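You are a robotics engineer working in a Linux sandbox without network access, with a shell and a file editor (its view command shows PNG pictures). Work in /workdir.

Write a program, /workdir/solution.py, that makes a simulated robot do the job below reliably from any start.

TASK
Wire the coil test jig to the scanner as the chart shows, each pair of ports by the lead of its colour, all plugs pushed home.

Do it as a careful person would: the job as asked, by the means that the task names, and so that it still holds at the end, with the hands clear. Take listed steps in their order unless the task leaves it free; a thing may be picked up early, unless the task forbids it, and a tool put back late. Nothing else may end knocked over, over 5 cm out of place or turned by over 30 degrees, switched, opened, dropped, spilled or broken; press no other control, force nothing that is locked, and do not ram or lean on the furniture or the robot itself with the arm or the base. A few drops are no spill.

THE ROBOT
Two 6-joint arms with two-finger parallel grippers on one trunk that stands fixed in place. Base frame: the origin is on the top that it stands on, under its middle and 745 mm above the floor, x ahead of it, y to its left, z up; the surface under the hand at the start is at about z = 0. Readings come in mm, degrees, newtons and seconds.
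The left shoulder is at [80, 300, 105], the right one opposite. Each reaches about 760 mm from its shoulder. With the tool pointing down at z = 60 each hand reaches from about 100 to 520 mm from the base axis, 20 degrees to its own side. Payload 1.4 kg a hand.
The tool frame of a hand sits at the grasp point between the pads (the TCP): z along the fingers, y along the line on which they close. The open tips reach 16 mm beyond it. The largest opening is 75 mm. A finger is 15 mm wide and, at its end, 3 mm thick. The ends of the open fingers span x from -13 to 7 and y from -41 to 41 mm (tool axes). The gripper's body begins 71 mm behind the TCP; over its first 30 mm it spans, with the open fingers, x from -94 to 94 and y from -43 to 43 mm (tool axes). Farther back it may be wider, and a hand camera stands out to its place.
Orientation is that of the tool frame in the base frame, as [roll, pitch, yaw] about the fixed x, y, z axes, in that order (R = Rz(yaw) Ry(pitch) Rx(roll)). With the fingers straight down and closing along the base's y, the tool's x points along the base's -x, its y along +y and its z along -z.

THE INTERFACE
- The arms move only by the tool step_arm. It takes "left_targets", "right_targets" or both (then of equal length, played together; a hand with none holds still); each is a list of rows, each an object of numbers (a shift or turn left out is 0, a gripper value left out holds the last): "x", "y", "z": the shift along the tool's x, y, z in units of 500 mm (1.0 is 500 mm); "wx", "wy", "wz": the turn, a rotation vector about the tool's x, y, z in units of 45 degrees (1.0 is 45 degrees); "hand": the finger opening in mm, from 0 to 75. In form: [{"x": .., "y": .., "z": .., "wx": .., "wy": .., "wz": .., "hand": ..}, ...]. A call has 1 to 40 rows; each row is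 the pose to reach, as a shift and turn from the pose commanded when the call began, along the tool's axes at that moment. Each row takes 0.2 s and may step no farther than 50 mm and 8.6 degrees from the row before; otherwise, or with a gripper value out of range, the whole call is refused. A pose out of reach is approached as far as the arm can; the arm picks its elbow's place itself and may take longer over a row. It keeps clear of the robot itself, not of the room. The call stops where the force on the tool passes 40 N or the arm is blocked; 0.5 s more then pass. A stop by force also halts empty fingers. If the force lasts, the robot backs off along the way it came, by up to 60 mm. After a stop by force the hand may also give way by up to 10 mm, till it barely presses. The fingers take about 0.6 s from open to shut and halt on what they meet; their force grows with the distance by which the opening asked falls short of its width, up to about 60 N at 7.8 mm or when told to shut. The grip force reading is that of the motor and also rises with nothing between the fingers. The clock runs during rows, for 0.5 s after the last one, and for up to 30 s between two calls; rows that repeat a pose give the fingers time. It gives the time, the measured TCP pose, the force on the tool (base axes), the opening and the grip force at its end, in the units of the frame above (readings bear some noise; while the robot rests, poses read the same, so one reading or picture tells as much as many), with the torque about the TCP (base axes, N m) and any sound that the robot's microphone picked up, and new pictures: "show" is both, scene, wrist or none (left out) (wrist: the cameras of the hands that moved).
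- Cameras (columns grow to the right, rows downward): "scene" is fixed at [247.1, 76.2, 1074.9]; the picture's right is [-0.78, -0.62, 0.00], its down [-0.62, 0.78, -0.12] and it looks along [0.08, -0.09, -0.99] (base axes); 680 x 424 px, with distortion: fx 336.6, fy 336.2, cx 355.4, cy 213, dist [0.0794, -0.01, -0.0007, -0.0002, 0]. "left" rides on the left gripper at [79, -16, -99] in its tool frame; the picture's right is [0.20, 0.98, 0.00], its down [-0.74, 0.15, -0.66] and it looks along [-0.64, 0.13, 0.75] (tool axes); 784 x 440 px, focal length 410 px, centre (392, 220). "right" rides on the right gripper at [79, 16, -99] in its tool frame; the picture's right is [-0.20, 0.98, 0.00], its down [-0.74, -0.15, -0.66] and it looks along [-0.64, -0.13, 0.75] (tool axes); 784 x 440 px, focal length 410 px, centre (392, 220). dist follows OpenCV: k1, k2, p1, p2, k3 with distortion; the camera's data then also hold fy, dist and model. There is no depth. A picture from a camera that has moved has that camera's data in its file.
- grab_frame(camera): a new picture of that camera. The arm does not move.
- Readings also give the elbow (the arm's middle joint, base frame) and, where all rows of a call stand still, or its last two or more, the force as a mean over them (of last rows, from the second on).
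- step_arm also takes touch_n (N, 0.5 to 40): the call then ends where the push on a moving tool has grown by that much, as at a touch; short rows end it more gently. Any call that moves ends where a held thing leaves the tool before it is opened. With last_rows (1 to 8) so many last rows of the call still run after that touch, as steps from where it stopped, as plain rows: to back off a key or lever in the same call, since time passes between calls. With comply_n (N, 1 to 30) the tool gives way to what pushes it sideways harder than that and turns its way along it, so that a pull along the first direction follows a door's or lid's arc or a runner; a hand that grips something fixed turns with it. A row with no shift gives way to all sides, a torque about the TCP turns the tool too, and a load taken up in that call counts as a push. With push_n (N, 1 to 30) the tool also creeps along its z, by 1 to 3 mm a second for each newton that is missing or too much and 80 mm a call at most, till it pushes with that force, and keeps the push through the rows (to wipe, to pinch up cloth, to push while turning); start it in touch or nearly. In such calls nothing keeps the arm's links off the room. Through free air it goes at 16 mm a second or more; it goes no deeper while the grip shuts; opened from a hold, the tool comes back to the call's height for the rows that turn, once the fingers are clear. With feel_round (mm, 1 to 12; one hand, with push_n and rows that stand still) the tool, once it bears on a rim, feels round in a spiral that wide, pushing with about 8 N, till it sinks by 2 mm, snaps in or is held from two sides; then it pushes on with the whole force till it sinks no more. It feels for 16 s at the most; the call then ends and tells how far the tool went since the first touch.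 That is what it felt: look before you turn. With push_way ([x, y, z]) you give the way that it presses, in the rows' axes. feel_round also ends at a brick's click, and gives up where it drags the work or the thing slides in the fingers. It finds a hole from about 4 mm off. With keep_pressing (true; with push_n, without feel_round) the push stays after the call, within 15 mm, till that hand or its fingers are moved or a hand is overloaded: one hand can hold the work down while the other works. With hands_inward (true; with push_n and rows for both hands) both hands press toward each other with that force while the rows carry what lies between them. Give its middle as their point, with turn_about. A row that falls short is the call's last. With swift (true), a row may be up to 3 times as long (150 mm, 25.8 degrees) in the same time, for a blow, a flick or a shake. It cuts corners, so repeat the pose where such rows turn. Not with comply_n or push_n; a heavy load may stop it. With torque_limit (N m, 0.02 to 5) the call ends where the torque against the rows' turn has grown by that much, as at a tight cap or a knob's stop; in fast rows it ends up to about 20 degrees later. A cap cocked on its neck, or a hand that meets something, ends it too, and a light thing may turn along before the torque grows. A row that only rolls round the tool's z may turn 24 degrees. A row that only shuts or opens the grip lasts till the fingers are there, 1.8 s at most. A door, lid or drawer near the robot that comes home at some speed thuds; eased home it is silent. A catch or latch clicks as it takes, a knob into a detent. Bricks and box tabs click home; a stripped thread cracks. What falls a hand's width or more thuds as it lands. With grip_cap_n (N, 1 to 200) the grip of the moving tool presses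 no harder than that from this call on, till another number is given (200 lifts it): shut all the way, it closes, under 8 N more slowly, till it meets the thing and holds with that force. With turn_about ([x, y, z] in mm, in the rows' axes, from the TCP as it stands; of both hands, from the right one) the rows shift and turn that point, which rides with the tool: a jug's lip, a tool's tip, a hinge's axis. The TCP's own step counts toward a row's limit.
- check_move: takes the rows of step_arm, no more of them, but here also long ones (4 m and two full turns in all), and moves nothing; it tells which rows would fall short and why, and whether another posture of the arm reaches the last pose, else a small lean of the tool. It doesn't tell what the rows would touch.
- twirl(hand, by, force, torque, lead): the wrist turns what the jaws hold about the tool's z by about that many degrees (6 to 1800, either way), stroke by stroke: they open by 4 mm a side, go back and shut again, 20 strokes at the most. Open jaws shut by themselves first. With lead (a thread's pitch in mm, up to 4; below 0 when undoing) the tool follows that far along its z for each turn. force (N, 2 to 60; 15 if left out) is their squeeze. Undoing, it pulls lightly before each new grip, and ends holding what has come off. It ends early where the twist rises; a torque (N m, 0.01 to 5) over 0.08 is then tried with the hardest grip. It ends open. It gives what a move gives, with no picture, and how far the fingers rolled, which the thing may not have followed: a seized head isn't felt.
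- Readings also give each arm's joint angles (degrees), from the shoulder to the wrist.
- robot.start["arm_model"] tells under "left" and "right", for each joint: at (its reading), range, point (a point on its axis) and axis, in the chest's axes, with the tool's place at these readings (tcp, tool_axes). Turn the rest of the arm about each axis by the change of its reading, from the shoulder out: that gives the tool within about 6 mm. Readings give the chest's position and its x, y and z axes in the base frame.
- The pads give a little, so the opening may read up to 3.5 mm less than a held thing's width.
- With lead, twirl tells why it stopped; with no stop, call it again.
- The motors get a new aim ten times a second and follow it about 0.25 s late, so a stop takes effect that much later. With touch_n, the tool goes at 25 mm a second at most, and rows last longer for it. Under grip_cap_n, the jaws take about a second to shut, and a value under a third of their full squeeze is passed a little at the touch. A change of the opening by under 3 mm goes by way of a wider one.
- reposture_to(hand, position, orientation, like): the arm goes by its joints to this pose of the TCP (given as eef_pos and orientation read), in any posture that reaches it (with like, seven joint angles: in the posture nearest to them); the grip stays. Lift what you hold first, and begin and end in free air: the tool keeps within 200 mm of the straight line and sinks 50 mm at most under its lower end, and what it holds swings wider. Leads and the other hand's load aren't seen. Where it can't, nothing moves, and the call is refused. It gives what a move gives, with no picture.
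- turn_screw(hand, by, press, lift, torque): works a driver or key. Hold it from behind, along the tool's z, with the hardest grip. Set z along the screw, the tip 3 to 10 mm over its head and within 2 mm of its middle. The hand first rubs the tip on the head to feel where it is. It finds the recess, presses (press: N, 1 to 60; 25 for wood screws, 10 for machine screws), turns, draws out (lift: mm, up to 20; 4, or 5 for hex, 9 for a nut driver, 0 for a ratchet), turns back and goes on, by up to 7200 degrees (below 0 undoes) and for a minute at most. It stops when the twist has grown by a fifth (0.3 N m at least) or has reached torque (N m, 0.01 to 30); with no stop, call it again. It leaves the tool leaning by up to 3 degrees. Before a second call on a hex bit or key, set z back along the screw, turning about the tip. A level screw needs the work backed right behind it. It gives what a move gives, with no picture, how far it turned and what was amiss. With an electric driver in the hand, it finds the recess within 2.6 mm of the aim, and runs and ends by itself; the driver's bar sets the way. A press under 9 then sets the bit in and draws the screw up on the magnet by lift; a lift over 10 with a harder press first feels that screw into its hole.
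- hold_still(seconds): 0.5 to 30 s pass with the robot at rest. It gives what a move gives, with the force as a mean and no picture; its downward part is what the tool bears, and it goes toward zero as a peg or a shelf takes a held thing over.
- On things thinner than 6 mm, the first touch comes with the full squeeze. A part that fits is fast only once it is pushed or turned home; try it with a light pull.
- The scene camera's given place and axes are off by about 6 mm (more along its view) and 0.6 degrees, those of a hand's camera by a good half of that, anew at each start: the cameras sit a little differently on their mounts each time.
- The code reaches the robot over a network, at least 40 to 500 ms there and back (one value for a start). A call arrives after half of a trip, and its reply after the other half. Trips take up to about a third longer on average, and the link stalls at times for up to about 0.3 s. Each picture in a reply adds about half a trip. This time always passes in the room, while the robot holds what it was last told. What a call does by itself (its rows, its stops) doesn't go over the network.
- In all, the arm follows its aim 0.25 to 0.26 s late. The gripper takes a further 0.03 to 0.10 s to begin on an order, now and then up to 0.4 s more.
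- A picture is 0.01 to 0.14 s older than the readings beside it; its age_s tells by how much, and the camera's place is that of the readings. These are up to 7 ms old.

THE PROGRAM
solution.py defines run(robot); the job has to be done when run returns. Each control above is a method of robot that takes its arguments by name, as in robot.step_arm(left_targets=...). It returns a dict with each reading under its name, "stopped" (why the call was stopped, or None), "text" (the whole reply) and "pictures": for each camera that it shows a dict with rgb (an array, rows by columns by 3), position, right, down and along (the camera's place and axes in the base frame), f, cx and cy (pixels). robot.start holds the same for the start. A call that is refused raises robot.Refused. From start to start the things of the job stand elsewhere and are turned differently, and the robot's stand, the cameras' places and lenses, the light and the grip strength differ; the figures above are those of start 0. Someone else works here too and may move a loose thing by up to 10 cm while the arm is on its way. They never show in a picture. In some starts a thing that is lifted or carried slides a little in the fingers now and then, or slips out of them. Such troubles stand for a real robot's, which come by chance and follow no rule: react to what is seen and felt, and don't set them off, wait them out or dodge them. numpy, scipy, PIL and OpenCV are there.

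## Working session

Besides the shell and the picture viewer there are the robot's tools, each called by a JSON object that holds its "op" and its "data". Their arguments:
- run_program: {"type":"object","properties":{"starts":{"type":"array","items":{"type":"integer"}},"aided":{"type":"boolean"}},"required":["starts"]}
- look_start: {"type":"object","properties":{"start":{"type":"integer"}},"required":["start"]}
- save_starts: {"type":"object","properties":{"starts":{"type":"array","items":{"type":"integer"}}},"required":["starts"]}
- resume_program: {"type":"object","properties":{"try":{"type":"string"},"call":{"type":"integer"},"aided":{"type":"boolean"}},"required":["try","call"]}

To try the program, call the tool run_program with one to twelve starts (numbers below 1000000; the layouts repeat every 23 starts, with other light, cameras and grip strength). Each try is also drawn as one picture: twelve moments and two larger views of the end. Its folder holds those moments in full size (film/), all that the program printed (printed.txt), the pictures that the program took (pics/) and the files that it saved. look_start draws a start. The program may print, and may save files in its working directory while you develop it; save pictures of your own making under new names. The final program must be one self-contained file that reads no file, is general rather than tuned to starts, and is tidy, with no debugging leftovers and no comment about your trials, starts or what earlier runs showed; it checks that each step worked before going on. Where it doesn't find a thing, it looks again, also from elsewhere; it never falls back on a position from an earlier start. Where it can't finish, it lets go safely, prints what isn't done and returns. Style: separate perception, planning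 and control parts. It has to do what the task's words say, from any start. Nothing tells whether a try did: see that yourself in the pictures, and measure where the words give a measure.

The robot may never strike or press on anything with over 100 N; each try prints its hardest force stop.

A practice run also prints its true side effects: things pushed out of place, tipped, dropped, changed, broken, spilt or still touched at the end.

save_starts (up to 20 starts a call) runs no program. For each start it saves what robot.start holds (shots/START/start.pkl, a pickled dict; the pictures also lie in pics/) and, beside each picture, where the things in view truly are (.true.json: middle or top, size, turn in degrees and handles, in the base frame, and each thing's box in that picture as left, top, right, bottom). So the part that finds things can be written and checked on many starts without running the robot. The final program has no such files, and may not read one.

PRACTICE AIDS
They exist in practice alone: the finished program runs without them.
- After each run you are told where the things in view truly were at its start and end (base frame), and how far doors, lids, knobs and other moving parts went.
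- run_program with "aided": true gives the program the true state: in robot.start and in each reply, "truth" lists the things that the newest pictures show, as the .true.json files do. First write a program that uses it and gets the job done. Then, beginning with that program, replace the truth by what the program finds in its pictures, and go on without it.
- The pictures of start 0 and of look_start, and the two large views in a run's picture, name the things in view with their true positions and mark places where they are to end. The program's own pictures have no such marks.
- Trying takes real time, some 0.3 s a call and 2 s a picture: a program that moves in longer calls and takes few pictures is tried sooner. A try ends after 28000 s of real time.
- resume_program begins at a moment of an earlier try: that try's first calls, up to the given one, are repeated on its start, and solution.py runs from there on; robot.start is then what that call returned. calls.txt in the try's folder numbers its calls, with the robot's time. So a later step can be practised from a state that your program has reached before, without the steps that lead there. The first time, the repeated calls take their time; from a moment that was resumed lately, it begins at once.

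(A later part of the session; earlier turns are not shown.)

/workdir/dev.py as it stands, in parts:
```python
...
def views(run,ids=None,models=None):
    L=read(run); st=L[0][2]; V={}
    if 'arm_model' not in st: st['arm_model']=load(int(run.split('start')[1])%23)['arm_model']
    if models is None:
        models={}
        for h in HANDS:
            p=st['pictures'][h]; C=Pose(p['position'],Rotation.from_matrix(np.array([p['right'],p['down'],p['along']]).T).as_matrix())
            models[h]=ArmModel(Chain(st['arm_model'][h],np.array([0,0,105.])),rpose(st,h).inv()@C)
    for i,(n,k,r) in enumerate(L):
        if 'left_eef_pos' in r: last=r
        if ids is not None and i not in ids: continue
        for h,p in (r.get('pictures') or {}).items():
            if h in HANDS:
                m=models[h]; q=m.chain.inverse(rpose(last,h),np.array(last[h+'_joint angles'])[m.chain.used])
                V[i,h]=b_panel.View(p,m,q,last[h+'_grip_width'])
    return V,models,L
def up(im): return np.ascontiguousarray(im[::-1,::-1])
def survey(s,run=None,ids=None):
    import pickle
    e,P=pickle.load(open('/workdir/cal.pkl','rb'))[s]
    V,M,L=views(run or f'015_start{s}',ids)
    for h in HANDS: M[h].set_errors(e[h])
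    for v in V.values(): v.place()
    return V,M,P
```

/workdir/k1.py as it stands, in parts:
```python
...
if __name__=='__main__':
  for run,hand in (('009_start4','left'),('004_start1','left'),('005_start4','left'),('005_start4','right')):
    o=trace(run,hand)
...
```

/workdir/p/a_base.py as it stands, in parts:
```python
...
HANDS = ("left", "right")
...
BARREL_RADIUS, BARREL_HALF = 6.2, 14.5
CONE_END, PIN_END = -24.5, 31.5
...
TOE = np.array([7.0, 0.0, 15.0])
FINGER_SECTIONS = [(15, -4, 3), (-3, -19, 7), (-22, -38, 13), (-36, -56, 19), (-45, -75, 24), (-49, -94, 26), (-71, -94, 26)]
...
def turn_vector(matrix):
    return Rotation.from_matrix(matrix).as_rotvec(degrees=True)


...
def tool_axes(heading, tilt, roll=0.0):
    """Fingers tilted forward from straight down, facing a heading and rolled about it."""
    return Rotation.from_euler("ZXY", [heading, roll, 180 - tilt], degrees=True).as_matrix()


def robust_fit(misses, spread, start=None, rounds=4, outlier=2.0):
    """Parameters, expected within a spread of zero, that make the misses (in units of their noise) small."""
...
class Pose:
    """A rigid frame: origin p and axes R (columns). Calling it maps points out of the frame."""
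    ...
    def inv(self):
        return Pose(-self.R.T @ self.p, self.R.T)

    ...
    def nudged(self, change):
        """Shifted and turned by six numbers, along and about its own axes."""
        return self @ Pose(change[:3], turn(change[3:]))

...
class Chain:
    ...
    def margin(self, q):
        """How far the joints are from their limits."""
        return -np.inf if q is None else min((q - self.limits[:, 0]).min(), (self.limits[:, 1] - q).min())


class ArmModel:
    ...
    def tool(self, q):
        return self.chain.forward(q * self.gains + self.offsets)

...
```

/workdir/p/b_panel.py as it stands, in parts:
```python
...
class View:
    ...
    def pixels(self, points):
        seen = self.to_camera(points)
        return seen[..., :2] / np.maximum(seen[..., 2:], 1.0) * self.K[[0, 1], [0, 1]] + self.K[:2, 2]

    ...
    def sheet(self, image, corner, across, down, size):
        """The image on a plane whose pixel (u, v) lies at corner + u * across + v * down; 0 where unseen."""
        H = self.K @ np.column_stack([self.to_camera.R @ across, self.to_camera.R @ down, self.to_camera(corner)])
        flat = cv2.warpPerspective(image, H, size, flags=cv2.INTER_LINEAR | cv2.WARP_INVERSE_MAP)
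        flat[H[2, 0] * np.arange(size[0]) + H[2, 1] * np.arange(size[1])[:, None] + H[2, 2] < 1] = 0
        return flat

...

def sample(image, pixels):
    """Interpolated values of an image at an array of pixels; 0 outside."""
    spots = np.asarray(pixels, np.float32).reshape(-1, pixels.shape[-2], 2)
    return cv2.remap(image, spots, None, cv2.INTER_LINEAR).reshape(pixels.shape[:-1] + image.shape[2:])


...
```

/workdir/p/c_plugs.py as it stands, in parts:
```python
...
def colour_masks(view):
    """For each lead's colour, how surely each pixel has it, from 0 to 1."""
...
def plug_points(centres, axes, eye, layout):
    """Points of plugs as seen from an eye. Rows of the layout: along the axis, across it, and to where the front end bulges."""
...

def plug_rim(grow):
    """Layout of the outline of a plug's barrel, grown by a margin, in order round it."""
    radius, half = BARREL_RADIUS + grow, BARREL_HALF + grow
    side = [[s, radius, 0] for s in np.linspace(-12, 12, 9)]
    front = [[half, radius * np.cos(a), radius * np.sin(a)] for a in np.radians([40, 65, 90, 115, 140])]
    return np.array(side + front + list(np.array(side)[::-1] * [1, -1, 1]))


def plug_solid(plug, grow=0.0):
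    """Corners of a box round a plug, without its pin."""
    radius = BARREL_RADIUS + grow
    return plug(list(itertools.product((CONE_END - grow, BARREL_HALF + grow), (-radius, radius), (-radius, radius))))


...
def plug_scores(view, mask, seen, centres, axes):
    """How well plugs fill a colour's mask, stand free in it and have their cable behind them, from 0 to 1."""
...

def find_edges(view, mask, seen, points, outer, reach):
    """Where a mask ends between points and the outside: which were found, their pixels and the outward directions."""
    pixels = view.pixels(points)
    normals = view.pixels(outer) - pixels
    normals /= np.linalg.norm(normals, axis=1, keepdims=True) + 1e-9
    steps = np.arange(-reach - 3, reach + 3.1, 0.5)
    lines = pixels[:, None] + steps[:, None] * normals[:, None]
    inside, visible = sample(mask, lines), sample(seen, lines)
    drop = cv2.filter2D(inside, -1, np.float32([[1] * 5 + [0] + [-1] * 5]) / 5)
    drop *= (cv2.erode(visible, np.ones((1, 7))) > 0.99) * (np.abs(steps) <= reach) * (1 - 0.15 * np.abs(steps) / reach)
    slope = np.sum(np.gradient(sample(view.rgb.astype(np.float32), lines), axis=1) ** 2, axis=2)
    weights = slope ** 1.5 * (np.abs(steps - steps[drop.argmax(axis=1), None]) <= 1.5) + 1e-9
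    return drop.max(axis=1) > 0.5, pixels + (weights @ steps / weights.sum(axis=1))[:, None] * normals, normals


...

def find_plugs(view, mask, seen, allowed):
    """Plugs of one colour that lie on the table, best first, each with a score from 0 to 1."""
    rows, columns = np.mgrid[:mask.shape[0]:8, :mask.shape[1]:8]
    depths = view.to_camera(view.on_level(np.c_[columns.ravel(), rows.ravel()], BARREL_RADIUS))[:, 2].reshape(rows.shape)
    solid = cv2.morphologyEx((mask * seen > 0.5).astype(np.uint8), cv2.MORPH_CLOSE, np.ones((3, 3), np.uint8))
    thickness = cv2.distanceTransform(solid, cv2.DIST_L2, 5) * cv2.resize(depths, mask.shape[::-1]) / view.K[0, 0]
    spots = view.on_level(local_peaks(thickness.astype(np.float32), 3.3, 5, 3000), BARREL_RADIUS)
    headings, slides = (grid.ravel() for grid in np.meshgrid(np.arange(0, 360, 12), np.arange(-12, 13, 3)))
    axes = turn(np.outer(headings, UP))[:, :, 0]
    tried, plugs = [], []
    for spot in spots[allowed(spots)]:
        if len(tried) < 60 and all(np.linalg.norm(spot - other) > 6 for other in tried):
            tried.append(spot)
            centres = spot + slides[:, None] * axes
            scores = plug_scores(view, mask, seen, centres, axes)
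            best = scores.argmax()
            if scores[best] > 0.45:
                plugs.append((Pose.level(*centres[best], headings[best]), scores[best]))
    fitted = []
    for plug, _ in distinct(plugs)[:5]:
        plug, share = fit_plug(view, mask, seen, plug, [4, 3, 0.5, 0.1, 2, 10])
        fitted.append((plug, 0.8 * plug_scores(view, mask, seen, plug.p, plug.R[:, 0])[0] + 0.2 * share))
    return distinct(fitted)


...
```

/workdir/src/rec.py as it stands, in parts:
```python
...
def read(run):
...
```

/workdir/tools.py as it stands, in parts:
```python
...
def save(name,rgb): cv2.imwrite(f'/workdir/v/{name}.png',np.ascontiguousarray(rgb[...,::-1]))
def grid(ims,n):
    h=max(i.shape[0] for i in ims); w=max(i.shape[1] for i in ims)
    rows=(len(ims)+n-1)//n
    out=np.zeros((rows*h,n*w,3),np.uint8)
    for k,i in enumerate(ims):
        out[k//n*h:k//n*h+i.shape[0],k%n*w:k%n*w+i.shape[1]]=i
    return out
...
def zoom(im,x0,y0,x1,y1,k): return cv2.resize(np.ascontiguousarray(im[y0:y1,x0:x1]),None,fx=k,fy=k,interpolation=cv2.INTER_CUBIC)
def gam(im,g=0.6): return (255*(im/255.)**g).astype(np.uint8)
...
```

View /workdir/v/a.png

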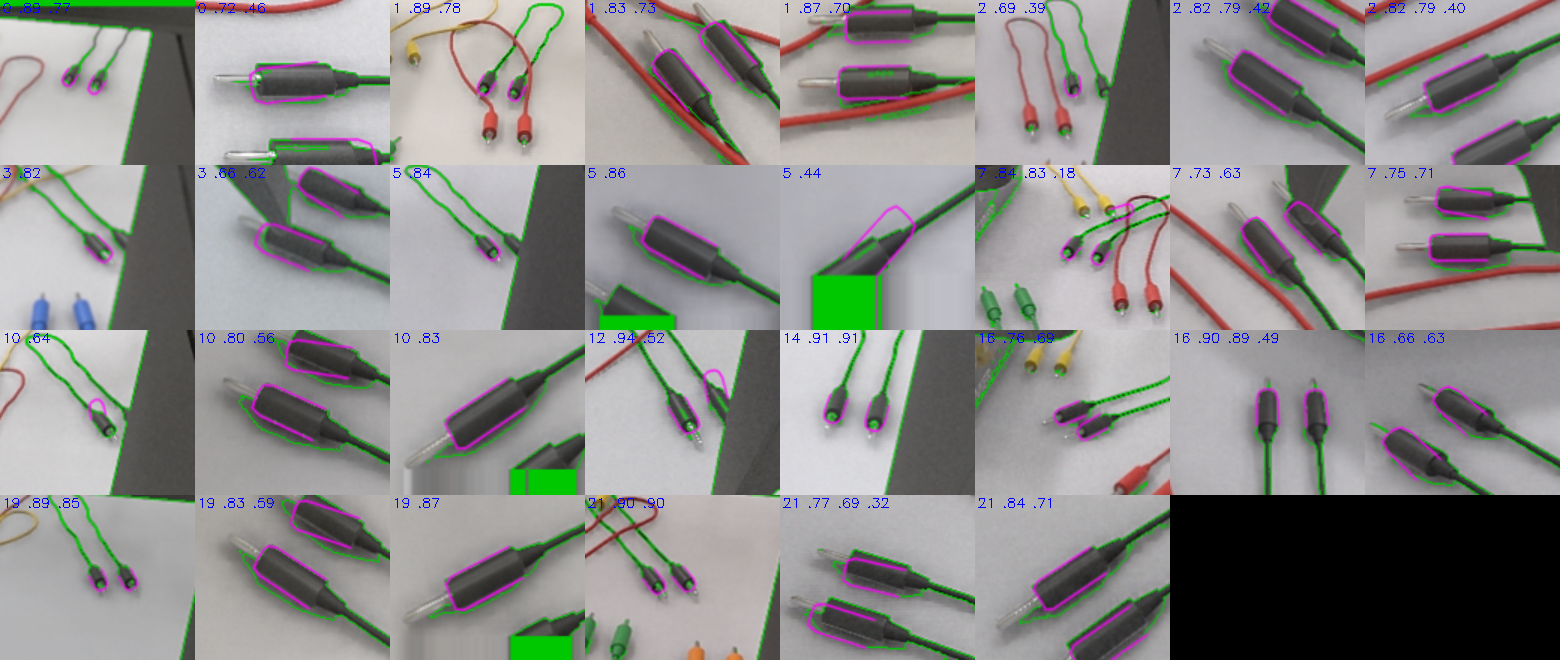

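```bash
cd /workdir; python - <<'E'
from dev import *
L=read('013_start4'); print([k for k in L[-1][2] if not k.startswith(('left','right'))]); print(L[-1][2]['text'][-300:])
for run in ('009_start4','010_start4'):
    L=read(run); print(run,[(i,n,round(o.get('left_grip_width',-1))) for i,(n,k,o) in enumerate(L) if o.get('pictures')])
    for n,k,o in L:
        if n=='grab_frame': print(list(o)); break
ims=[]
for run,ids in (('009_start4',None),('013_start4',(3,15,26))):
    L=read(run); P=[(i,o['pictures']['left']['rgb']) for i,(n,k,o) in enumerate(L) if 'left' in (o.get('pictures') or {}) and (ids is None or i in ids) and o['left_grip_width']<40]
    for i,p in P[-5:]:
        im=zoom(gam(up(p),.7),300,210,490,360,2); cv2.putText(im,f'{run[:3]}:{i}',(5,20),0,.6,(255,0,255),2); ims.append(im)
save('a',grid(ims,4))
E
```

```text
['stopped', 'text', 'clock', 'chest position', 'chest axes', 'heard', 'truth', 'pictures']
dth: 74.9
right_grip_force: 0.1
right_joint angles: [0.6, 25.4, 0.0, 73.7, 81.5, 89.4, 0.7]
right_elbow: [193.1, -299.0, 343.0]
left joints allow a turn about the tool's z of: [150.0, -80.0]
chest position: [0.1, 0.3, 105.0]
chest axes: [[1.0, 0.0, 0.0], [0.0, 1.0, 0.0], [0.0, 0.0, 1.0]]
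heard: snap
009_start4 [(0, 'start', 75), (1, 'step_arm', 24), (2, 'step_arm', 24), (3, 'step_arm', 24), (4, 'step_arm', 24), (5, 'step_arm', 24), (6, 'step_arm', 25), (7, 'step_arm', 25), (8, 'step_arm', 11), (9, 'step_arm', 11), (10, 'step_arm', 11), (11, 'step_arm', 11), (12, 'step_arm', 11), (13, 'step_arm', 11), (14, 'step_arm', 11), (15, 'step_arm', 11), (16, 'step_arm', 11), (17, 'step_arm', 11), (18, 'step_arm', 11), (19, 'step_arm', 11), (20, 'step_arm', 11), (21, 'step_arm', 11), (22, 'step_arm', 11), (23, 'step_arm', 11)]
010_start4 [(0, 'start', 11), (1, 'step_arm', 11), (2, 'step_arm', 11), (3, 'step_arm', 11), (4, 'step_arm', 21), (5, 'step_arm', 22)]
```

View /workdir/v/a.png

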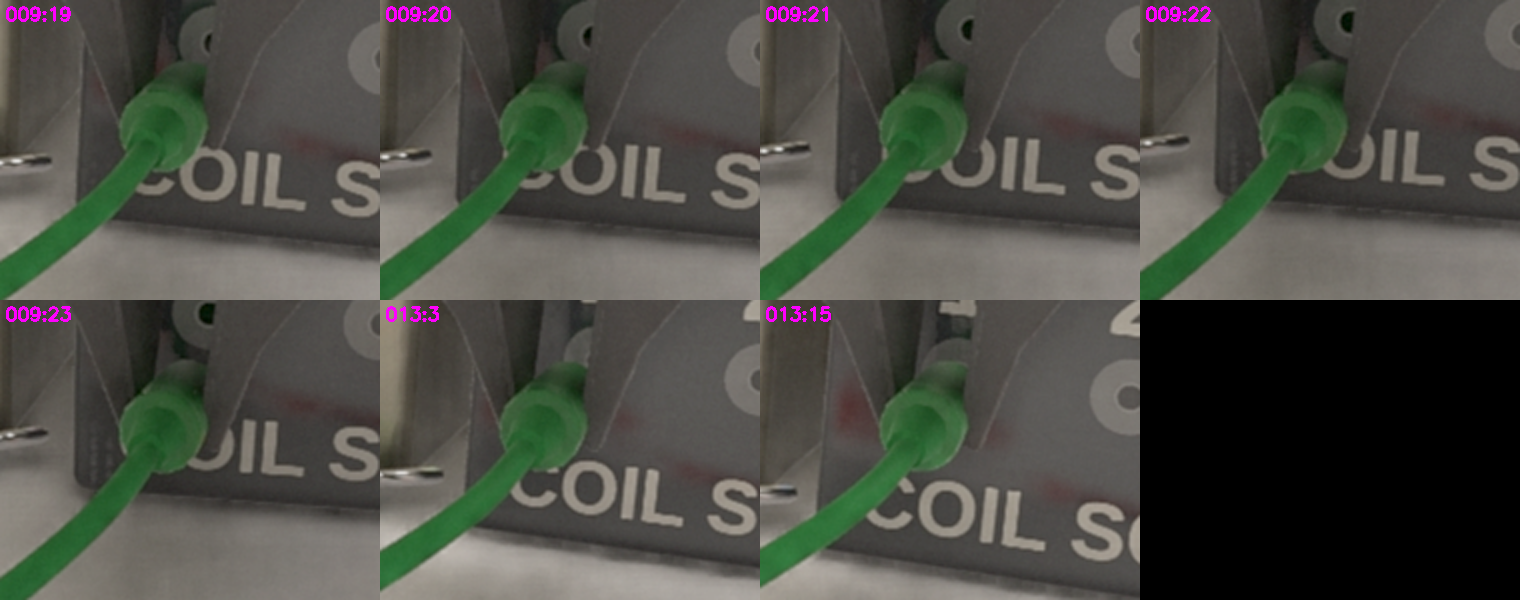

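```bash
cd /workdir; python - <<'E'
s=open('p/b_panel.py').read()
s=s.replace('''def sample(image''','''    def behind_fingers(self, points):
        """Which of some points close to the fingers are hidden by them."""
        spots = self.tool.inv()(points)
        x, y, z = (spots[:, None] + np.linspace(0.01, 0.5, 30)[:, None] * (self.model.mount.p - spots)[:, None]).T
        depth, front, thickness = np.transpose(FINGER_SECTIONS[::-1])
        outward = np.abs(y) - self.opening / 2
        within = (outward > -0.5) & (outward < np.interp(z, depth, thickness) + 1.5) & (x > np.interp(z, depth, front) - 1)
        return (within & (x < TOE[0] + 1) & (z < TOE[2] + 1)).any(axis=0)


def sample(image''').replace("astype(np.float32)\n\n\n    def behind","astype(np.float32)\n\n    def behind")
open('p/b_panel.py','w').write(s)
s=open('p/c_plugs.py').read()
a=s.index('def plug_rim'); b=s.index('def plug_solid')
s=s[:a]+'''def plug_rim(grow=0.0):
    """Layout of the sides and the front of a barrel's outline, grown by a margin."""
    radius, half = BARREL_RADIUS + grow, BARREL_HALF + grow
    sides = [[s, t, 0] for t in (radius, -radius) for s in np.linspace(-12, 12, 7)]
    return np.array(sides + [[half, radius * np.cos(a), radius * np.sin(a)] for a in np.radians(range(18, 180, 18))])


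def plug_outline(grow=0.0):
    """Layout of the whole outline of a barrel."""
    rim = plug_rim(grow)
    return np.vstack([rim, -rim[rim[:, 2] > 0]])


'''+s[b:]
a=s.index('def find_edges'); b=s.index('def find_plugs')
s=s[:a]+'''def find_edges(view, mask, pixels, normals, reach):
    """Where a mask ends along outward lines through pixels: which edges were found, and their pixels."""
    steps = np.arange(-reach - 3, reach + 3.1, 0.5)
    lines = pixels[:, None] + steps[:, None] * normals[:, None]
    drop = cv2.filter2D(sample(mask, lines), -1, np.float32([[1] * 5 + [0] + [-1] * 5]) / 5)
    drop *= (np.abs(steps) <= reach) * (1 - 0.15 * np.abs(steps) / reach)
    slope = np.sum(np.gradient(sample(view.rgb.astype(np.float32), lines), axis=1) ** 2, axis=2)
    weights = slope ** 1.5 * (np.abs(steps - steps[drop.argmax(axis=1), None]) <= 1.5) + 1e-9
    in_picture = np.all((pixels > reach + 3) & (pixels < np.array(mask.shape[::-1]) - reach - 4), axis=1)
    return (drop.max(axis=1) > 0.4) & in_picture, pixels + (weights @ steps / weights.sum(axis=1))[:, None] * normals


def fit_plug(view, mask, guess, spread, reaches=(3.0, 1.5, 1.0)):
    """A plug's pose that fits its outline, within a spread (along its axes, and about them) of a guess,
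    and for each point of the outline whether it fits."""
    layout = plug_outline()
    outline = lambda plug, grow=0.0: plug_points(plug.p, plug.R[:, 0], view.camera.p, plug_outline(grow) if grow else layout)[0]
    scale = view.K[0, 0] / view.to_camera(guess.p)[2]
    change = np.zeros(6)
    for reach in reaches:
        plug = guess.nudged(change)
        points = outline(plug)
        tangents = np.where(layout[:, 2:] == 0, plug.R[:, 0], np.cross(plug.R[:, 0], points - plug.p) / BARREL_RADIUS)
        normals = (view.pixels(points + 0.1 * tangents) - view.pixels(points))[:, ::-1] * [1, -1]
        normals *= np.sign(np.sum(normals * (view.pixels(points) - view.pixels(plug.p)), axis=1, keepdims=True))
        normals /= np.linalg.norm(normals, axis=1, keepdims=True) + 1e-9
        found, edges = find_edges(view, mask, view.pixels(points), normals, max(reach * scale, 1.5))
        found &= ~view.behind_fingers(outline(plug, 0.5))
        misses = lambda x: np.sum((view.pixels(outline(guess.nudged(x))) - edges) * normals, axis=1) * found / 0.5
        change = robust_fit(misses, spread, change, rounds=1)
    return guess.nudged(change), found & (np.abs(misses(change)) < max(2.0, 0.9 * scale))


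'''+s[b:]
s=s.replace('''        plug, share = fit_plug(view, mask, seen, plug, [4, 3, 0.5, 0.1, 2, 10])
        fitted.append((plug, 0.8 * plug_scores(view, mask, seen, plug.p, plug.R[:, 0])[0] + 0.2 * share))''','''        plug, fits = fit_plug(view, mask * seen, plug, [4, 3, 0.5, 0.1, 2, 10])
        fitted.append((plug, 0.8 * plug_scores(view, mask, seen, plug.p, plug.R[:, 0])[0] + 0.2 * min(1, fits.mean() / 0.8)))''')
open('p/c_plugs.py','w').write(s)
E
cat > t10.py <<'E'
from dev import *
from c_plugs import *
def draw(im,v,p,fits=None,k=1,o=(0,0),col=(255,0,255)):
    px=(v.pixels(plug_points(p.p,p.R[:,0],v.camera.p,plug_outline())[0])-o+.5)*k-.5
    for i,q in enumerate(px): cv2.circle(im,tuple(np.round(q*8).astype(int)),8,col if fits is None or fits[i] else (0,255,255),-1,cv2.LINE_AA,3)
def crop(v,p,fits=None,half=(50,45),k=3,txt='',more=()):
    c=np.round(v.pixels(p.p)); im=cv2.resize(cv2.getRectSubPix(gam(v.rgb,.65),(2*half[0]+1,2*half[1]+1),tuple(np.clip(c,0,(783,439)))),None,fx=k,fy=k,interpolation=cv2.INTER_CUBIC)
    for m in more: draw(im,v,m,None,k,np.clip(c,0,(783,439))-half,(255,255,255))
    draw(im,v,p,fits,k,np.clip(c,0,(783,439))-half); im=up(im); cv2.putText(im,txt,(3,14),0,.45,(255,0,0),1); return im
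E
cat > t13.py <<'E'
from t10 import *
ims=[]
V,M,L=views('009_start4')
R0=tool_axes(0,42); held=Pose(R0.T@[10,0,-13.8],R0.T)
for i in (8,9,10,12,15,19,21,23):
    v=V[i,'left']; C=colour_masks(v); g=v.tool@held
    p,f=fit_plug(v,C['green'],g,[3,3,3,.01,6,1.],(4,2.5,1.5,1,1)); d=g.inv()@p
    print(i,d.p,turn_vector(d.R),f.sum(),'tip',d([PIN_END,0,0])-[PIN_END,0,0]); ims.append(crop(v,p,f))
save('a',grid(ims,4))
E
export OMP_NUM_THREADS=1; python t13.py
```

```text
8 [-1.22  0.91  1.49] [0.   1.53 0.16] 14 tip [-1.23  1.    0.65]
9 [-1.59  0.82  1.58] [0.   1.71 0.14] 14 tip [-1.61  0.9   0.64]
10 [-3.61  0.44  1.97] [0.   1.83 0.03] 15 tip [-3.63  0.46  0.96]
12 [-3.16  0.26  1.72] [-0.    2.13 -1.18] 14 tip [-3.19 -0.39  0.55]
15 [-2.62  0.45  1.49] [-0.    1.86 -1.09] 13 tip [-2.64 -0.15  0.47]
19 [-1.1  1.   1.2] [-0.    0.57 -0.04] 11 tip [-1.1   0.98  0.89]
21 [-8.41 -0.64  3.14] [-0.    4.91 -0.98] 17 tip [-8.53 -1.18  0.44]
23 [-12.2   -1.07   2.7 ] [ 0.   10.34  0.09] 17 tip [-12.71  -1.01  -2.95]
```

View /workdir/v/a.png

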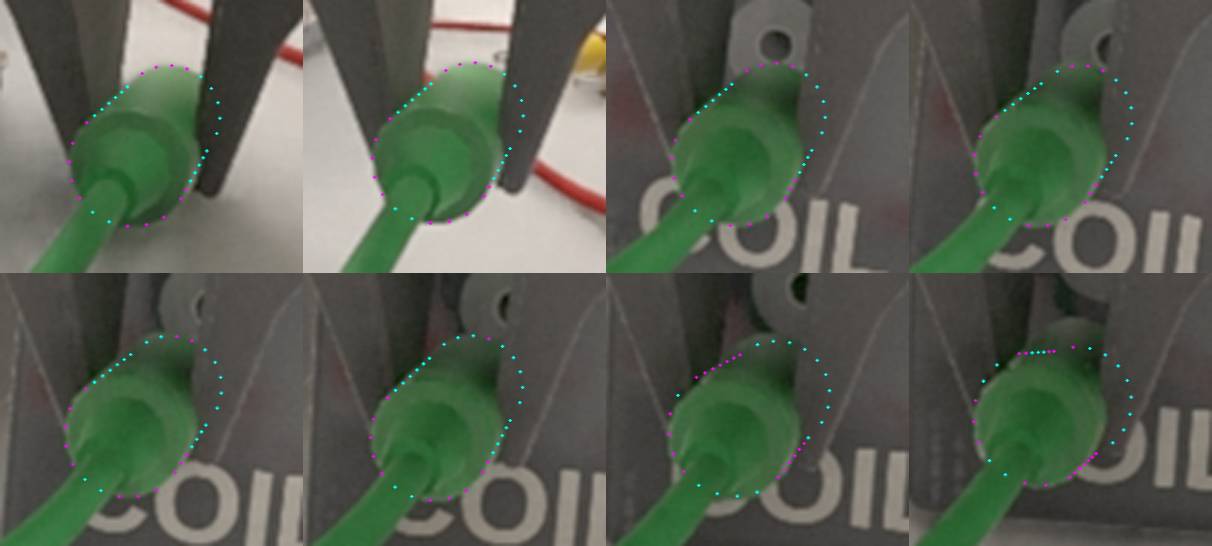

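```bash
cd /workdir; python - <<'E'
s=open('p/b_panel.py').read()
s=s.replace("outward = np.abs(y) - self.opening / 2\n        within = (outward > -0.5)","outward = np.abs(y) - max(self.opening / 2, BARREL_RADIUS)\n        within = (outward > -0.6)").replace("np.linspace(0.01, 0.5, 30)","np.linspace(0.02, 0.5, 30)")
open('p/b_panel.py','w').write(s)
E
cat > t14.py <<'E'
from dev import *
ims=[]
for s in (21,14,10):
    V,M,P=survey(s,ids=(1,))
    for h in HANDS:
        v=V[1,h]; im=v.sheet(gam(v.rgb),np.array([220,420,0.]),np.array([0,-1.6,0]),np.array([-1.6,0,0]),(525,190))
        for r in (50,60,70): cv2.circle(im,(int(420/1.6),int(220/1.6)),int(r/1.6),(255,0,0),1)
        for y in (300,-300): cv2.drawMarker(im,(int((420-y)/1.6),int(160/1.6)),(255,0,0))
        ims.append(im)
save('a',grid(ims,2))
E
python t14.py
```

```text
(no output)
```

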